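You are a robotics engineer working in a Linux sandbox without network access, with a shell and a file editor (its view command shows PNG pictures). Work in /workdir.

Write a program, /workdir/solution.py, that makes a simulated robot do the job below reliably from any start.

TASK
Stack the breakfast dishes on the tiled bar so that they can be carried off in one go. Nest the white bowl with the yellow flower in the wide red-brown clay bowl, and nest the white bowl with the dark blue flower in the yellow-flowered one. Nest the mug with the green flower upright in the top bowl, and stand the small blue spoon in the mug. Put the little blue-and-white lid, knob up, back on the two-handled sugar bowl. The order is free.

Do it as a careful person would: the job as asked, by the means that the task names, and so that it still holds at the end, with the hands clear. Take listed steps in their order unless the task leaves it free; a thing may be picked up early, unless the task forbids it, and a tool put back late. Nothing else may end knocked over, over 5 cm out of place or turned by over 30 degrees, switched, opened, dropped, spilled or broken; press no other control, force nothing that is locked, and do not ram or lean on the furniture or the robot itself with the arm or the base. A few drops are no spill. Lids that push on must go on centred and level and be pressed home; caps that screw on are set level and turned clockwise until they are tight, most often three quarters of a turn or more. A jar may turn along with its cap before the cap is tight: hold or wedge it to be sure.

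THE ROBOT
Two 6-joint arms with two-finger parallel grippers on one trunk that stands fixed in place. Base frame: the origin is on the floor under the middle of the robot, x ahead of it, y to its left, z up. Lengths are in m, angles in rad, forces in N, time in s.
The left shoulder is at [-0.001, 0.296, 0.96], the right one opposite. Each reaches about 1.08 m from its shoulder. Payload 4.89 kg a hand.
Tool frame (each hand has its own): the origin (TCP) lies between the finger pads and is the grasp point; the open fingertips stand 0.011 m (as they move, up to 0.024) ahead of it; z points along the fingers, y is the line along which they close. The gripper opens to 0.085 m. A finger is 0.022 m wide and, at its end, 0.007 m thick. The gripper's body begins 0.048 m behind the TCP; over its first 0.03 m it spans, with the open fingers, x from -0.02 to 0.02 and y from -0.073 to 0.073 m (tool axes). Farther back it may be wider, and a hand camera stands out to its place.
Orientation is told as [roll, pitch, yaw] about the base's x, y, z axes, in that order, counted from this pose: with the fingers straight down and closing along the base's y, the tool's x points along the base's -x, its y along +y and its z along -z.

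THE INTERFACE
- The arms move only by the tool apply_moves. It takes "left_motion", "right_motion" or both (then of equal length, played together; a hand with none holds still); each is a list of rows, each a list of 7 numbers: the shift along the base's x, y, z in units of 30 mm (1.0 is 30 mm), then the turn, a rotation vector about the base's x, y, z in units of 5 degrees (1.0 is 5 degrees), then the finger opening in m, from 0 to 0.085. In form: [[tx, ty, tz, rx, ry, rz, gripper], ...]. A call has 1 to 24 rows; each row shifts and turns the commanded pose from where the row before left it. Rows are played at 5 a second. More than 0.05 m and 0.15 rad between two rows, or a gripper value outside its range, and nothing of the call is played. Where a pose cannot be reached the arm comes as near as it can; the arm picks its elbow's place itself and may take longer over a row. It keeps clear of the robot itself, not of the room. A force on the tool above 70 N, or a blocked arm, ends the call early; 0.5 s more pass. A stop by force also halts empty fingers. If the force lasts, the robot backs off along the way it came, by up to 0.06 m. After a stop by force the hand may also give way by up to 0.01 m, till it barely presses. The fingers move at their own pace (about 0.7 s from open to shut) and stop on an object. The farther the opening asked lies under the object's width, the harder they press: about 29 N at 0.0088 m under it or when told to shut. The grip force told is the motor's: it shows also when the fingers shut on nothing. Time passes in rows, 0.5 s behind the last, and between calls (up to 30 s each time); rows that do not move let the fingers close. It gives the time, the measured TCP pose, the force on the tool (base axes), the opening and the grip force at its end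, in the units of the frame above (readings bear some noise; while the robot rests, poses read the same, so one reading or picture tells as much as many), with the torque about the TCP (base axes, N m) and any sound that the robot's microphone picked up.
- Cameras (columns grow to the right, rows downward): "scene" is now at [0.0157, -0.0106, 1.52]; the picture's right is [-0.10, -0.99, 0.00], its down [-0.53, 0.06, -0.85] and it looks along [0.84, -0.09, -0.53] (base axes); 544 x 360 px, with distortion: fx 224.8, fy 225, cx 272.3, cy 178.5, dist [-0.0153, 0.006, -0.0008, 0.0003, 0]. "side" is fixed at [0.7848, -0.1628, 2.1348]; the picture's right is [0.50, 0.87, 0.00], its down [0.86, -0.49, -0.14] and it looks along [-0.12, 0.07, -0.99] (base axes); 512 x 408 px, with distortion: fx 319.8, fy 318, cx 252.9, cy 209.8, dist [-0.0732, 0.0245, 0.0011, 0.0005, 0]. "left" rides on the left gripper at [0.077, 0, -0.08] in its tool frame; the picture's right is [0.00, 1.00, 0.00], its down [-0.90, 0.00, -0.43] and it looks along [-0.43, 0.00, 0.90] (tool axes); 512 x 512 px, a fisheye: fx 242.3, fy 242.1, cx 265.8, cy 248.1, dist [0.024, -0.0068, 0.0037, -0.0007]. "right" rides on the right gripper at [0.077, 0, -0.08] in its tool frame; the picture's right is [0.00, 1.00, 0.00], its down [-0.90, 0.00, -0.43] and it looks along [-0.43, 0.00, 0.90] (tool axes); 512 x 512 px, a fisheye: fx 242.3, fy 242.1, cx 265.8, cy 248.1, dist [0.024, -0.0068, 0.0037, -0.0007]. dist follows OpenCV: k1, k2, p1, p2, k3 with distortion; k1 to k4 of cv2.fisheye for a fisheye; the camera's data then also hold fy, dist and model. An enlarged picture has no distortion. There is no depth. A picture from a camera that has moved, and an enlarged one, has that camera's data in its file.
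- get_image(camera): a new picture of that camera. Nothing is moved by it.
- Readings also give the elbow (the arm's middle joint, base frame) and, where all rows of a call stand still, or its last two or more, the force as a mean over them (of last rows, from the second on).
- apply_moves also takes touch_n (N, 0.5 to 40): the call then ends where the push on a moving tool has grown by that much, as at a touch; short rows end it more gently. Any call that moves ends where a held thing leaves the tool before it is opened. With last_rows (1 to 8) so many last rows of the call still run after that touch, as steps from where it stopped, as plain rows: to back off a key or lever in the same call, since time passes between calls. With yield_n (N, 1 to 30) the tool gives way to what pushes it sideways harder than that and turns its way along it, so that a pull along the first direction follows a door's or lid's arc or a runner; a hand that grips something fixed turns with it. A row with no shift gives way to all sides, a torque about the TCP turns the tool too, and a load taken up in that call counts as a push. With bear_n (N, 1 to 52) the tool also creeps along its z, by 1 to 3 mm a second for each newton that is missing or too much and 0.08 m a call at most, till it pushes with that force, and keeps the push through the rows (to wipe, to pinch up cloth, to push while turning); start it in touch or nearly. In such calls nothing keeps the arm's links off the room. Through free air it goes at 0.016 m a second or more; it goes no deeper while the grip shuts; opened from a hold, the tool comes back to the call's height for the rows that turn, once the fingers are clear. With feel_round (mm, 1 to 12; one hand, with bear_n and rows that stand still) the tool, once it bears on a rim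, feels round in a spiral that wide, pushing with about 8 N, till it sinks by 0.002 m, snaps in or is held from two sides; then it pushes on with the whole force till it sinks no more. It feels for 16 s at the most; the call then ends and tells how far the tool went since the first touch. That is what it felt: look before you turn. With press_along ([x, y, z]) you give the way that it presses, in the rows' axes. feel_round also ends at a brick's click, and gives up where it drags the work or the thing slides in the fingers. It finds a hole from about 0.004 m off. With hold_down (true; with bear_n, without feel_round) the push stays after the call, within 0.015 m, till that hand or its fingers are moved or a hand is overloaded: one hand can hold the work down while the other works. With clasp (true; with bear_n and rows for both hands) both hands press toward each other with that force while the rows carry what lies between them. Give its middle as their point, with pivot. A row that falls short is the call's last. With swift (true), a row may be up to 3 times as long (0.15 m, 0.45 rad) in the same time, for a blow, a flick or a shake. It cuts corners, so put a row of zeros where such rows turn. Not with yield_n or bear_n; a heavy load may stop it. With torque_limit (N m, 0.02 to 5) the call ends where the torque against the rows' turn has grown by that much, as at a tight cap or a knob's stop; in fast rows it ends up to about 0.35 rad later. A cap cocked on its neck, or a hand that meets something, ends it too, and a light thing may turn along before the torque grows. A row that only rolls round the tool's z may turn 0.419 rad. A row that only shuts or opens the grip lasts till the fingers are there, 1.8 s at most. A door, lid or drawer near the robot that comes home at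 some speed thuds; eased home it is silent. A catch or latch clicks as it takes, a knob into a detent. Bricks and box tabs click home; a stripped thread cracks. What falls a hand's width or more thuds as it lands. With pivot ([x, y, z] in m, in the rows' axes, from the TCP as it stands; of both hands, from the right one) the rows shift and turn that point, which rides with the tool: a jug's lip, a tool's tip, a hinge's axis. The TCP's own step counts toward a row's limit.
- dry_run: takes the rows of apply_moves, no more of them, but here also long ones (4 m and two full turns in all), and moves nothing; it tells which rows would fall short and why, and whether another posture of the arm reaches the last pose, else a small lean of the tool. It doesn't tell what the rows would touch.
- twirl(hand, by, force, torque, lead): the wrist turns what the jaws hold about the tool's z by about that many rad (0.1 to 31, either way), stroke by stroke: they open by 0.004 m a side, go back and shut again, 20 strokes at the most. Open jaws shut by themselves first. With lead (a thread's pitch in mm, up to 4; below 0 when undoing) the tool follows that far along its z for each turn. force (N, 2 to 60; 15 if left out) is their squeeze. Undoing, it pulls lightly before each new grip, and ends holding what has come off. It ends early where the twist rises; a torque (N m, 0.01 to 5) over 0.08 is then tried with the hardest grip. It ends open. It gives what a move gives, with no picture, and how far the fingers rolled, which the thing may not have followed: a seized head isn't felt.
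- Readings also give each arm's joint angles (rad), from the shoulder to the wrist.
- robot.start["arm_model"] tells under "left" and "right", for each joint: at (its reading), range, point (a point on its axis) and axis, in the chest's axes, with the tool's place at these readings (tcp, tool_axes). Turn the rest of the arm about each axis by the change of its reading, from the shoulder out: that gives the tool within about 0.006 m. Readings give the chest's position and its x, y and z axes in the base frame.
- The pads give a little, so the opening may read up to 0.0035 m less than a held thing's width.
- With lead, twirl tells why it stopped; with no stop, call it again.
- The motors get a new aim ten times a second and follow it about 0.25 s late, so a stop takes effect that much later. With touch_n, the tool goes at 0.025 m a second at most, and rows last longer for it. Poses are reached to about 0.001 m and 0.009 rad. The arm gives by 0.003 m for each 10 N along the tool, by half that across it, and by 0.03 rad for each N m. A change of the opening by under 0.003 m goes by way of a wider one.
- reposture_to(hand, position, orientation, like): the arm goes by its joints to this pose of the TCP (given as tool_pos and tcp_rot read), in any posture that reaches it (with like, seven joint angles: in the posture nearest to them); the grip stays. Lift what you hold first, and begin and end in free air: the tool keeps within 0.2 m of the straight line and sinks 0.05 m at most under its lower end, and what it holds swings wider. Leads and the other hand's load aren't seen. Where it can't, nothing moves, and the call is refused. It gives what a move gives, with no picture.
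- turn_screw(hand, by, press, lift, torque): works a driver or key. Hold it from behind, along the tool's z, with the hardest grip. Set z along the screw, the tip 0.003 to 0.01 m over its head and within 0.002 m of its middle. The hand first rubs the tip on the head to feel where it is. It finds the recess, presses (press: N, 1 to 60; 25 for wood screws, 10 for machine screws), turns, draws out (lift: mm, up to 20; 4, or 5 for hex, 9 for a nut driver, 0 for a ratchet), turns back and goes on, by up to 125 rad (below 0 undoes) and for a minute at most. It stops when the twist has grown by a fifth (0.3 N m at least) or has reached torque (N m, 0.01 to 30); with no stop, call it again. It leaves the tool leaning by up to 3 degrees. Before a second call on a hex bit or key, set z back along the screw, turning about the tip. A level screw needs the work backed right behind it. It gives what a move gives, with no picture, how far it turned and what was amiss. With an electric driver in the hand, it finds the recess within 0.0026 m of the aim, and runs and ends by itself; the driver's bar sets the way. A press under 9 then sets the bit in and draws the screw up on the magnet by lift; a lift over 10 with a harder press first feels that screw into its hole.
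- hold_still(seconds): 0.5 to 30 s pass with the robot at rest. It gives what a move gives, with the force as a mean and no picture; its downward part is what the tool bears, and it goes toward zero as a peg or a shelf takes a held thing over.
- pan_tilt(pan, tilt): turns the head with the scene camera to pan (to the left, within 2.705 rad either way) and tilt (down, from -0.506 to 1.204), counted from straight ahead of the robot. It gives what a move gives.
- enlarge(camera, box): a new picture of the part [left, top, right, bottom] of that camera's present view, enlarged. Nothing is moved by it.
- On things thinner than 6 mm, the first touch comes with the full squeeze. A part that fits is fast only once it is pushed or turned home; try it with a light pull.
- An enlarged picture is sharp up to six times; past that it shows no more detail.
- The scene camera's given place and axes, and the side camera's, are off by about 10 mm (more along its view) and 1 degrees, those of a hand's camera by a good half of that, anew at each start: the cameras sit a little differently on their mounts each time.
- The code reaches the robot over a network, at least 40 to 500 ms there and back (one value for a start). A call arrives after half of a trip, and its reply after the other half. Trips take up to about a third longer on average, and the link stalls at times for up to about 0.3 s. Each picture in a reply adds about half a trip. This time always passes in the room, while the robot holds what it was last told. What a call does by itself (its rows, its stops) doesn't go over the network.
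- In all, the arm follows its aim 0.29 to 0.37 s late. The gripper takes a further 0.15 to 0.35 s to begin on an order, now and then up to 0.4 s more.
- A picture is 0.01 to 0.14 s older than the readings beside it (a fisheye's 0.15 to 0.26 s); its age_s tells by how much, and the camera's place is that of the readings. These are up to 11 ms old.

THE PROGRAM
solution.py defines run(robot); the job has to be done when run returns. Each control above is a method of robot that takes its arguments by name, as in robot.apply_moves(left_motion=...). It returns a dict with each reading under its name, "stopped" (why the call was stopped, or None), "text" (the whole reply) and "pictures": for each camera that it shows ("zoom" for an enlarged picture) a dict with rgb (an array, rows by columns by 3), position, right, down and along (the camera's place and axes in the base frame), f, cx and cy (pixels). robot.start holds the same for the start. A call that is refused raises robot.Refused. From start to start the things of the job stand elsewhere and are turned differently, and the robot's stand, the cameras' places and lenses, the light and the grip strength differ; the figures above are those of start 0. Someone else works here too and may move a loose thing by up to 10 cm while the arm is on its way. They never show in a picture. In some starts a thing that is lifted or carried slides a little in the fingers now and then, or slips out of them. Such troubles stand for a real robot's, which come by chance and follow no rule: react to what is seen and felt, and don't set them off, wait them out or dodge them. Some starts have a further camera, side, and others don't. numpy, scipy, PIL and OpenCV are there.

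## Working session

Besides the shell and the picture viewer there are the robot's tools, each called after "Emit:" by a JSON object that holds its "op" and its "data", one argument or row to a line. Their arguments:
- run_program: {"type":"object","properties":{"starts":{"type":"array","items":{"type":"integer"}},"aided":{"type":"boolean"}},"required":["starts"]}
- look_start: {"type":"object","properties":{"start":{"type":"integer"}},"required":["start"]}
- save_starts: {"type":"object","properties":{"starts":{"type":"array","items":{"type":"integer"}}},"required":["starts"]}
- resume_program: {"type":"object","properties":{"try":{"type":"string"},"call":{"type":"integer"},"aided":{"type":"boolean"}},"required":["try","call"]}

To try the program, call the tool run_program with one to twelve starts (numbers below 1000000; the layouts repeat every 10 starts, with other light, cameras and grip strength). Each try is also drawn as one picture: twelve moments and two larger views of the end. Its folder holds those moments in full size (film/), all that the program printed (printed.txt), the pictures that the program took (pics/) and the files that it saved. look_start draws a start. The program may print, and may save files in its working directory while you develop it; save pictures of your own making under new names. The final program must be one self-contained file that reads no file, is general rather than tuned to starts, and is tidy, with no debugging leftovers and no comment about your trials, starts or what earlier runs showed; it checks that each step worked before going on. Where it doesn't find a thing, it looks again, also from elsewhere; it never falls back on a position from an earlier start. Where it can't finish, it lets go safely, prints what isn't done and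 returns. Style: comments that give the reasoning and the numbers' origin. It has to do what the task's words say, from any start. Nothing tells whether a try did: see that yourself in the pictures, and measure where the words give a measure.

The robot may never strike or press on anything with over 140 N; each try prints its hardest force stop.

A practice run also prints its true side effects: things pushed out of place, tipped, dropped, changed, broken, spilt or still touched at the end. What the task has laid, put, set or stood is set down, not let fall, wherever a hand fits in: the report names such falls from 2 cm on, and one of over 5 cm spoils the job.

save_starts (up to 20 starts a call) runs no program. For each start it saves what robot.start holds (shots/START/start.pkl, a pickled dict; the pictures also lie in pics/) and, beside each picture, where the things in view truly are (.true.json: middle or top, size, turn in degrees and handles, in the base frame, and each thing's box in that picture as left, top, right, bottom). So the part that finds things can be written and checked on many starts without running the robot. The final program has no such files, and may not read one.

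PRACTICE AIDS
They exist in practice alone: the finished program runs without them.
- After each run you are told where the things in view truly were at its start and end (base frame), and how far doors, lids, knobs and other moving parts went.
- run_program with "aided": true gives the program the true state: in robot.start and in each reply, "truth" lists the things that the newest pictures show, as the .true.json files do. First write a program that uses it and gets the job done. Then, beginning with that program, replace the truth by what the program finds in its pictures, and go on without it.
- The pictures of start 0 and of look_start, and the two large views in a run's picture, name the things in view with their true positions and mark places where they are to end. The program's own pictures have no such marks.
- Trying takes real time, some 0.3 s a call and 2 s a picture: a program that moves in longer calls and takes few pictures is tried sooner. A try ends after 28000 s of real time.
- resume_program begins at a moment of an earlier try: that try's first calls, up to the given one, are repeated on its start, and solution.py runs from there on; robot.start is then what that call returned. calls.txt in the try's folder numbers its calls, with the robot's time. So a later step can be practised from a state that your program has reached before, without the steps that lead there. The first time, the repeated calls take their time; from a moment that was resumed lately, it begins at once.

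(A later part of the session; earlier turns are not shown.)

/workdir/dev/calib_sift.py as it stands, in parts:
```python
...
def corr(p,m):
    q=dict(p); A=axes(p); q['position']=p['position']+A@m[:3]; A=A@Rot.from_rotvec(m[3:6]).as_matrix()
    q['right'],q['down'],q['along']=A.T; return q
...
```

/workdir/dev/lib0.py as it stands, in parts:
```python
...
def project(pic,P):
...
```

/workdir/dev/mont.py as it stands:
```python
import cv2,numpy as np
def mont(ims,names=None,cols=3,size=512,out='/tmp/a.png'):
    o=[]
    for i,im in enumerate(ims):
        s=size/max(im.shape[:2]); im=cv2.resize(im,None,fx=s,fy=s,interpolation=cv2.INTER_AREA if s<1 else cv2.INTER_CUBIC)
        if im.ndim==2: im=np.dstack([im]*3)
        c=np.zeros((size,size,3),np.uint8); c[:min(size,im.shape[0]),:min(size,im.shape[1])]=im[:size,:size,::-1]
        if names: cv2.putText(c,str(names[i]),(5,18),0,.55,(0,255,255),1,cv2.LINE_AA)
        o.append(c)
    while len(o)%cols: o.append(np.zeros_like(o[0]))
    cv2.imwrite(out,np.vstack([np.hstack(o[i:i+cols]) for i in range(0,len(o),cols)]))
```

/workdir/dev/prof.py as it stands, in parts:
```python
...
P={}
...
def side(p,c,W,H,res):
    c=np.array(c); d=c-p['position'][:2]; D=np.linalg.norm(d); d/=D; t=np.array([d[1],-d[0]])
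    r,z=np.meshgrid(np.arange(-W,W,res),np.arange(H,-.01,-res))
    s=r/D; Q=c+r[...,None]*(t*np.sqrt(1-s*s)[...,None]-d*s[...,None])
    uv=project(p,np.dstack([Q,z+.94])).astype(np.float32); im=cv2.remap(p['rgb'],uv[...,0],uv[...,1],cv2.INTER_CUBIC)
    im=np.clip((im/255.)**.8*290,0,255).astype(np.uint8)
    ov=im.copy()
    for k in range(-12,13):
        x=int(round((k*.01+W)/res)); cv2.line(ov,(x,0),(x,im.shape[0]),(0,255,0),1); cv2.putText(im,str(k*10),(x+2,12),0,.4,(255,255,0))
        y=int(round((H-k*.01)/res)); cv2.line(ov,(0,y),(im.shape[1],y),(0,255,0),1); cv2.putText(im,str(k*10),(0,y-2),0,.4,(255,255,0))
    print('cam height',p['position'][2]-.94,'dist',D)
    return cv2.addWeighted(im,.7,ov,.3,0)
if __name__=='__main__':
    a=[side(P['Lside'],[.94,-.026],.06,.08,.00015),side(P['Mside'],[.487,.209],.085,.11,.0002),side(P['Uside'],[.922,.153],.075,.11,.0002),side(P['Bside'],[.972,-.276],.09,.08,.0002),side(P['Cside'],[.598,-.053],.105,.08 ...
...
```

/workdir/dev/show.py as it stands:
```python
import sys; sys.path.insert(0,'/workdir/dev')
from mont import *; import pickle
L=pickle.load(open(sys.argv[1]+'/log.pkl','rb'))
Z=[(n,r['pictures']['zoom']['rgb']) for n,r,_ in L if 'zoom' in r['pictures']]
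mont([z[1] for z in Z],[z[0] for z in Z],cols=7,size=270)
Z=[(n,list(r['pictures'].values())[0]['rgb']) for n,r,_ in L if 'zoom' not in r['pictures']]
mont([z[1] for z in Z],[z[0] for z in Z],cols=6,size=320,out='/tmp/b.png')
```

```bash
cd /workdir/runs/005_start0; sed -e 's/ q \[.*//' -e 's/talavera //g' -e "s/'size': [^]]*\],//" -e 's/; the commanded.*//' printed.txt | cut -c1-200 | head -100; python3 /workdir/dev/show.py .
```

```text
go right [ 0.4  -0.45  1.25] err [ 0.0016 -0.0021  0.001 ] [-0.005  0.     0.   ] t 2.2 F [0.2, 0.2, 0.1] None [0.02, 0.0, 0.0] w 0.0853 0.0
go left [0.6967 0.3784 1.19  ] err [0.0003 0.0007 0.0018] [ 0.0024 -0.0044  0.001 ] t 5.1 F [0.4, 0.4, -0.7] None [0.01, -0.01, 0.03] w 0.0227 0.1
go left [0.6967 0.3784 0.9835] err [-0.0001  0.0003 -0.0015] [-0.0023  0.0019  0.0031] t 7.4 F [-0.7, -0.4, 0.1] [0.24, -0.07, -0.45] [0.04, 0.01, 0.0] w 0.0227 0.1
0open [{'name': 'enamel spoon', 'centre': [0.664, 0.338, 0.942],  'yaw': -129.0, 'tilt': 0, 'foot_top_z': [0.94, 0.944]}]
STOP stopped in row 12 (left hand): the force on the tool changed by as much as was asked
go left [0.6967 0.3784 0.9535] err [-0.0001  0.0003  0.0107] [-0.0016  0.0013  0.0031] t 10.6 F [-0.3, -0.1, -0.1] None [0.01, 0.0, 0.03] w 0.0227 0.0
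dz [-0.00012466  0.00028841  0.0007    ]
go left [0.6966 0.3787 0.9642] err [0. 0. 0.] [-0.0016  0.0013 -0.0049] t 12.1 F [-0.5, -0.1, 0.1] [-0.15, -0.18, 0.1] [0.01, -0.02, -0.02] w 0.0227 0.1
go left [0.6966 0.3787 0.9642] err [-0.0001  0.      0.0003] [-0.0016  0.0013  0.0031] t 13.9 F [1.0, 0.5, 0.2] [0.02, -0.07, 0.14] [0.04, -0.01, 0.03] w 0.0108 28.5
0shut [{'name': 'enamel spoon', 'centre': [0.663, 0.338, 0.942],  'yaw': -129.0, 'tilt': 0, 'foot_top_z': [0.94, 0.944]}]
go left [0.6967 0.3784 0.9935] err [-0.0002 -0.0007 -0.0003] [ 0.0023 -0.0019 -0.0029] t 16.6 F [-0.4, -0.9, -0.3] [-0.03, 0.04, -0.03] [0.05, -0.02, 0.01] w 0.0108 28.9
0lift [{'name': 'enamel spoon', 'centre': [0.663, 0.337, 0.971],  'yaw': -129.0, 'tilt': 0, 'foot_top_z': [0.969, 0.974]}]
go left [0.6966 0.3787 0.9652] err [-0.0002  0.0002 -0.0008] [ 0.0023 -0.0019 -0.0029] t 19.2 F [0.7, -0.1, 1.1] [-0.12, 0.02, 0.57] [0.05, -0.01, 0.01] w 0.0108 29.0
go left [0.6966 0.3787 0.9652] err [-0.0003  0.0001 -0.0008] [ 0.0016 -0.0013  0.0051] t 20.8 F [-0.7, 0.4, -1.2] [0.09, -0.05, -0.1] [0.0, 0.0, 0.01] w 0.0225 0.2
go left [0.6967 0.3784 0.9835] err [0.0004 0.0003 0.0003] [-0.007  -0.0007 -0.0029] t 22.1 F [0.7, -0.1, 0.6] [-0.24, -0.14, 0.45] [-0.03, 0.02, 0.02] w 0.0225 0.1
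1open [{'name': 'enamel spoon', 'centre': [0.663, 0.338, 0.942],  'yaw': -129.0, 'tilt': 0, 'foot_top_z': [0.94, 0.944]}]
STOP stopped in row 13 (left hand): the force on the tool changed by as much as was asked
go left [0.6967 0.3784 0.9535] err [0.0012 0.0003 0.0105] [-0.0003  0.0028 -0.0019] t 25.6 F [-0.4, 0.5, 0.5] None [0.01, 0.02, 0.02] w 0.0225 0.3
dz [0.00117534 0.00028841 0.0005    ]
go left [0.6979 0.3787 0.963 ] err [ 0.     -0.0001  0.001 ] [ 0.0003  0.0036 -0.0019] t 27.1 F [0.2, 0.3, 2.7] [0.08, 0.35, 2.37] [-0.02, 0.06, 0.0] w 0.0225 0.2
go left [0.6979 0.3787 0.963 ] err [ 0.     -0.0001  0.0013] [-0.0032 -0.0039  0.0031] t 28.9 F [-0.5, -0.7, 5.8] [-0.85, 0.28, 5.64] [0.04, 0.0, -0.02] w 0.0107 28.7
1shut [{'name': 'enamel spoon', 'centre': [0.664, 0.338, 0.942],  'yaw': -130.0, 'tilt': 0, 'foot_top_z': [0.94, 0.944]}]
go left [0.6967 0.3784 0.9935] err [-0.0005  0.001  -0.0028] [0.0067 0.0035 0.0031] t 31.7 F [-0.6, -0.3, 0.0] [-0.29, 0.06, -0.01] [0.01, 0.0, 0.01] w 0.0107 28.7
1lift [{'name': 'enamel spoon', 'centre': [0.662, 0.339, 0.969],  'yaw': -130.0, 'tilt': 0, 'foot_top_z': [0.966, 0.971]}]
go left [0.6979 0.3787 0.965 ] err [ 0.0008 -0.0006  0.0004] [ 0.0022 -0.0005 -0.0039] t 34.2 F [0.1, 0.1, -0.1] [0.07, 0.16, 0.03] [0.01, -0.01, 0.02] w 0.0107 29.0
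go left [0.6979 0.3787 0.965 ] err [0.0001 0.0001 0.0002] [ 0.0022 -0.0005 -0.0039] t 35.8 F [0.5, -0.3, 0.7] [0.3, 0.29, 0.05] [0.0, 0.0, -0.02] w 0.0226 0.1
go left [0.6967 0.3784 0.9835] err [ 0.0002  0.0006 -0.0006] [-0.007  -0.0007  0.0051] t 37.1 F [0.5, -0.5, 0.6] [-0.11, -0.14, 0.22] [-0.03, 0.02, -0.02] w 0.0226 0.1
2open [{'name': 'enamel spoon', 'centre': [0.665, 0.337, 0.942],  'yaw': -129.0, 'tilt': 0, 'foot_top_z': [0.94, 0.944]}]
STOP stopped in row 12 (left hand): the force on the tool changed by as much as was asked
go left [0.6967 0.3784 0.9535] err [-0.0006 -0.0006  0.0104] [ 0.0016 -0.0013  0.0051] t 40.4 F [0.2, -0.1, 0.2] None [0.0, -0.01, -0.01] w 0.0226 0.1
dz [-0.00062466 -0.00061159  0.0004    ]
go left [0.6961 0.3778 0.9645] err [-0.0008  0.0008 -0.0004] [ 0.0016 -0.0013 -0.0039] t 41.9 F [-0.3, 0.2, 0.1] [-0.22, -0.02, 0.3] [-0.01, 0.01, 0.02] w 0.0226 0.0
go left [0.6961 0.3778 0.9645] err [0.0002 0.0007 0.0007] [ 0.0039 -0.0031 -0.0039] t 43.7 F [0.2, -0.2, 1.5] [-0.08, -0.1, 0.43] [-0.08, 0.07, -0.03] w 0.0108 28.8
2shut [{'name': 'enamel spoon', 'centre': [0.664, 0.338, 0.942],  'yaw': -129.0, 'tilt': 0, 'foot_top_z': [0.94, 0.945]}]
go left [0.6967 0.3784 0.9935] err [ 0.0004 -0.0008 -0.0012] [-0.0086  0.0005  0.0051] t 46.5 F [-0.1, -0.8, -0.2] [-0.12, -0.13, -0.24] [0.03, 0.0, 0.01] w 0.0108 28.9
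2lift [{'name': 'enamel spoon', 'centre': [0.664, 0.338, 0.969],  'yaw': -129.0, 'tilt': 1, 'foot_top_z': [0.965, 0.972]}]
go left [0.6961 0.3778 0.9649] err [-0.0001 -0.0004  0.0008] [ 0.0044  0.0054 -0.0029] t 49.1 F [0.7, -0.8, 1.4] [0.28, 0.29, 0.86] [-0.1, 0.07, 0.01] w 0.0108 29.2
go left [0.6961 0.3778 0.9649] err [-0.0004 -0.0005  0.    ] [-0.0025 -0.0031  0.0021] t 50.6 F [-0.4, -1.0, -0.3] [0.08, 0.21, 0.28] [0.0, 0.04, 0.01] w 0.0221 0.1
go left [0.6939 0.3749 0.9855] err [ 0.0002  0.0006 -0.0003] [0.0014 0.0014 0.0006] t 52.4 F [-0.3, -0.5, 1.1] [-0.16, -0.19, 0.21] [-0.01, 0.01, 0.0] w 0.0221 0.1
3open [{'name': 'enamel spoon', 'centre': [0.663, 0.337, 0.942],  'yaw': -129.0, 'tilt': 0, 'foot_top_z': [0.94, 0.944]}]
STOP stopped in row 12 (left hand): the force on the tool changed by as much as was asked
go left [0.6939 0.3749 0.9555] err [0.0014 0.0006 0.0106] [0.0014 0.0014 0.0006] t 55.6 F [0.3, -0.8, 0.1] None [0.02, 0.01, -0.01] w 0.0221 0.2
dz [0.0014343  0.00061893 0.00055373]
go left [0.6953 0.3755 0.9661] err [-0.0008 -0.0004 -0.0002] [0.0014 0.0014 0.0006] t 57.1 F [0.5, 0.3, 0.0] [-0.27, -0.12, 0.27] [0.0, 0.01, 0.01] w 0.0221 0.2
go left [0.6953 0.3755 0.9661] err [0.0003 0.0001 0.0004] [-0.0053 -0.0069  0.0024] t 58.9 F [-0.1, -0.1, 0.1] [-0.49, -0.24, 1.11] [-0.01, -0.01, -0.03] w 0.0101 28.6
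3shut [{'name': 'enamel spoon', 'centre': [0.664, 0.337, 0.942],  'yaw': -129.0, 'tilt': 0, 'foot_top_z': [0.94, 0.945]}]
go left [0.6939 0.3749 0.9955] err [-0.0001  0.0003 -0.0012] [-0.0049  0.0015  0.0006] t 61.7 F [0.4, -1.1, 0.2] [0.07, -0.14, -0.23] [-0.03, -0.03, 0.04] w 0.0101 29.4
3lift [{'name': 'enamel spoon', 'centre': [0.662, 0.336, 0.97],  'yaw': -129.0, 'tilt': 0, 'foot_top_z': [0.968, 0.972]}]
go left [0.6967 0.3784 1.19  ] err [-0.0009 -0.0002  0.0008] [0.0032 0.0036 0.0008] t 64.7 F [-0.7, -0.1, -1.2] None [0.0, -0.01, -0.01] w 0.0101 28.6
[-0.3488019   0.23862822 -0.90630779] [-0.02318982  0.01674362 -0.11834451]
go left [0.4937 0.2035 1.1833] err [ 0.0013 -0.      0.0011] [-0.0005 -0.0065 -0.0022] t 71.4 F [-0.4, 0.3, -1.2] [-0.35, 0.13, -0.31] [0.03, 0.0, 0.05] w 0.0101 28.9
over [{'name': 'enamel spoon', 'centre': [0.495, 0.203, 1.129],  'yaw': 146.0, 'tilt': 65, 'foot_top_z': [1.064, 1.193]}]
go left [0.4937 0.2035 1.0833] err [-0.0016  0.0001 -0.0005] [-0.0003  0.0018 -0.0025] t 74.2 F [-0.3, 0.5, 0.4] [-0.16, 0.11, -0.27] [0.0, 0.0, 0.0] w 0.0101 28.7
in [{'name': 'enamel spoon', 'centre': [0.493, 0.204, 1.027],  'yaw': 145.0, 'tilt': 65, 'foot_top_z': [0.963, 1.092]}]
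STOP stopped in row 13 (left hand): the force on the tool changed by as much as was asked
go left [0.4937 0.2035 1.0533] err [ 0.0007 -0.0001  0.009 ] [-0.0003  0.0018 -0.0025] t 77.8 F [0.1, 0.5, -0.8] None [-0.01, -0.01, -0.02] w 0.0101 28.5
touch [{'name': 'enamel spoon', 'centre': [0.495, 0.203, 1.007],  'yaw': 145.0, 'tilt': 65, 'foot_top_z': [0.942, 1.071]}]
dz [ 0.0007169  -0.00014923 -0.00104451]
go left [0.4944 0.2034 1.0623] err [0.     0.0001 0.0001] [-0.0003  0.0018  0.0055] t 79.6 F [0.0, -0.3, 0.1] [0.02, 0.01, 0.01] [-0.02, 0.01, -0.03] w 0.0301 0.0
rel [{'name': 'enamel spoon', 'centre': [0.495, 0.204, 1.0],  'yaw': 146.0, 'tilt': 55, 'foot_top_z': [0.941, 1.06]}]
go left [0.4691 0.2207 1.118 ] err [-0.0004 -0.0014  0.0001] [-0.0005 -0.0041 -0.0027] t 81.6 F [-0.9, 0.6, -0.1] None [-0.01, -0.03, -0.02] w 0.0301 0.1
done [{'name': 'enamel spoon', 'centre': [0.495, 0.204, 1.0],  'yaw': 146.0, 'tilt': 55, 'foot_top_z': [0.941, 1.06]}]
```

View /tmp/b.png

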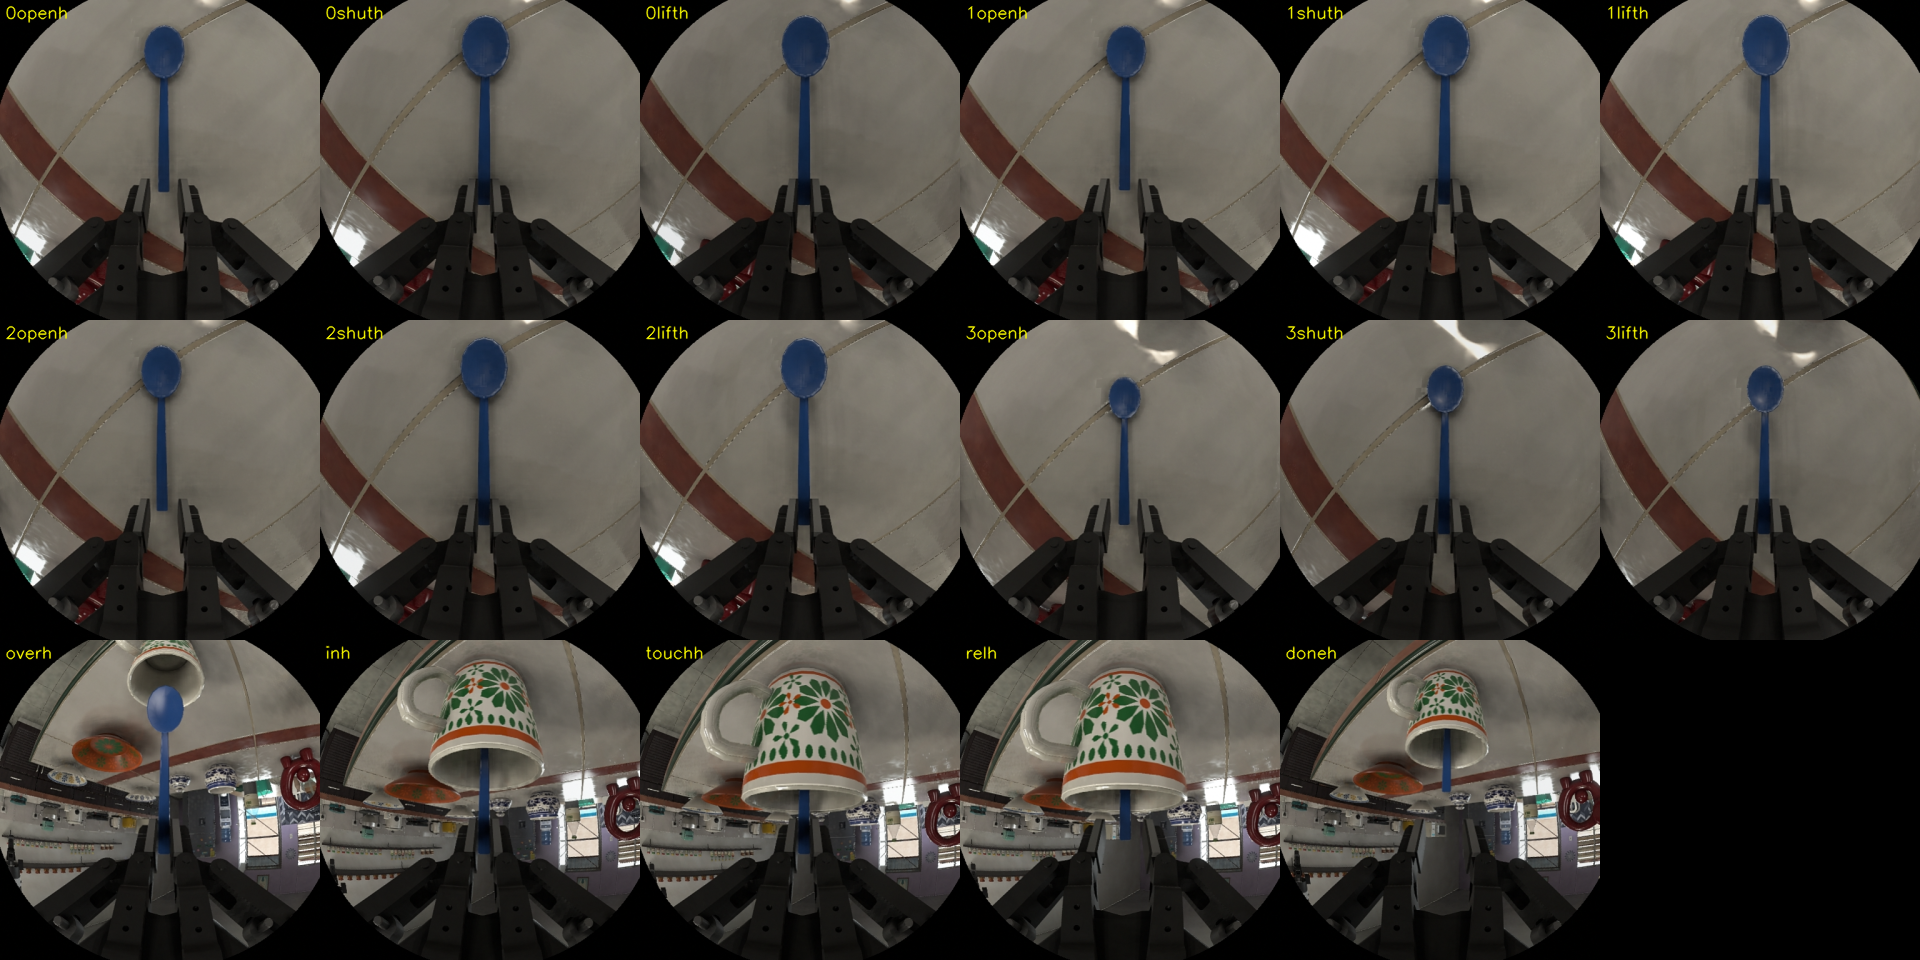

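```bash
cd /workdir/runs/005_start0; python3 - <<'E'
import sys; sys.path.insert(0,'/workdir/dev')
from mont import *; import pickle
L=pickle.load(open('log.pkl','rb'))
Z=[(n,r['pictures']['zoom']['rgb']) for n,r,_ in L if 'zoom' in r['pictures']][-6:]
mont([z[1] for z in Z],[z[0] for z in Z],cols=3,size=540,out='/tmp/c.png')
E
```

```text
(no output)
```

View /tmp/c.png

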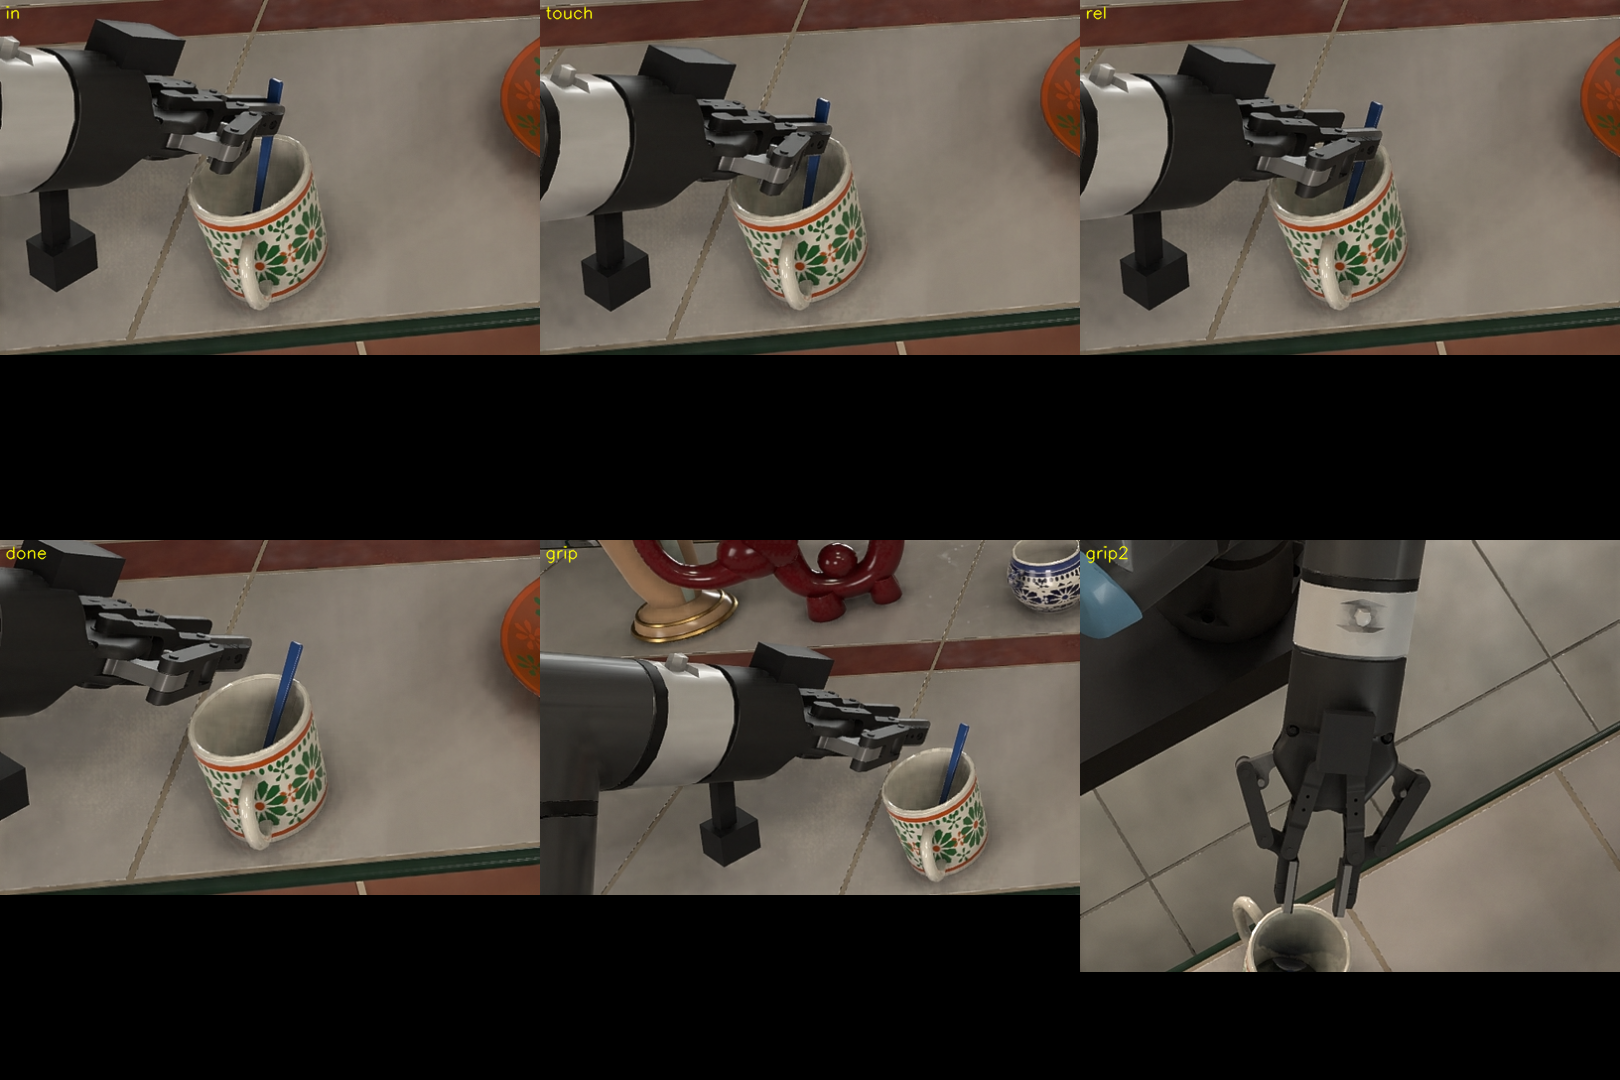

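```bash
cd /workdir; cat > dev/unwrap.py <<'E'
import sys; sys.path.insert(0,'/workdir/dev')
from prof import *
for run in('004','005'):
    for n,r,_ in pickle.load(open(f'runs/{run}_start0/log.pkl','rb')):
        c=list(r['pictures'])[0]
        if c in m: P[run+n]=corr(r['pictures'][c],m[c])
PROF=dict(
 W=[(0,16),(36,16),(78.5,57.5),(86,64.8)],
 C=[(0,13.5),(46,13.5),(94.5,50),(104,57)],
 M=[(39.8,94),(37,0)],
 U=[(45,92.5),(49.5,92),(50,80),(52,76),(60.5,54),(56,27),(50,12),(36,0)],
 L=[(0,68),(12,68),(18,61),(9,55),(9,50.5),(20,48),(28,43.5),(36.5,36),(44,23),(47.5,12),(48,6),(48,0)])
def unwrap(p,c,pr,res=.25,n=360):
    pr=np.array(pr,float); s=np.r_[0,np.cumsum(np.linalg.norm(np.diff(pr,axis=0),axis=1))]; t=np.arange(0,s[-1],res)
    r=np.interp(t,s,pr[:,0])/1e3; z=np.interp(t,s,pr[:,1])/1e3
    a0=np.arctan2(*(p['position'][:2]-c[:2])[::-1]); a=a0+np.linspace(-np.pi,np.pi,n)
    Q=np.dstack([c[0]+r[:,None]*np.cos(a),c[1]+r[:,None]*np.sin(a),.94+c[2]+z[:,None]+0*a])
    uv=project(p,Q).astype(np.float32); im=cv2.remap(p['rgb'],uv[...,0],uv[...,1],cv2.INTER_CUBIC)
    im=cv2.copyMakeBorder(im,0,480-len(im) if len(im)<480 else 0,0,60,0)
    for k in range(0,len(t),20): cv2.line(im,(n-8,k),(n+3,k),(0,255,0)); cv2.putText(im,f'{r[k]*1e3:.1f},{z[k]*1e3:.1f}',(n+3,k+4),0,.3,(255,255,0))
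    return im
if __name__=='__main__':
    Y=np.array([.583,-.306,0]);C=np.array([.598,-.053,0]);M=np.array([.487,.209,0]);L=np.array([.94,-.026,0]);U=np.array([.922,.153,0]);BL=np.array([.972,-.276,0])
    it=[('Ytop',Y,'W'),('cr1',Y,'W'),('004Bopenh',BL,'W'),('Ctop',C,'C'),('cl0',C,'C'),('Mside',M,'M'),('005doneh',M,'M'),('Uside',U,'U'),('Utop',U,'U'),('Lside',L,'L'),('004Lopenh',L,'L'),('lU2',L,'L')]
    mont([unwrap(P[n],c,PROF[k]) for n,c,k in it],[i[0] for i in it],cols=4,size=480)
E
python3 dev/unwrap.py
python3 - <<'E'
import sys; sys.path.insert(0,'/workdir/dev')
from mont import *; import pickle
ims=[]
for s in range(20):
    st=pickle.load(open(f'/workdir/shots/{s}/start.pkl','rb')); ims.append(st['pictures']['right' if s%2 else 'left']['rgb'][110:430,96:416])
mont(ims,list(range(20)),cols=5,size=320,out='/tmp/b.png')
E
```

```text
(no output)
```

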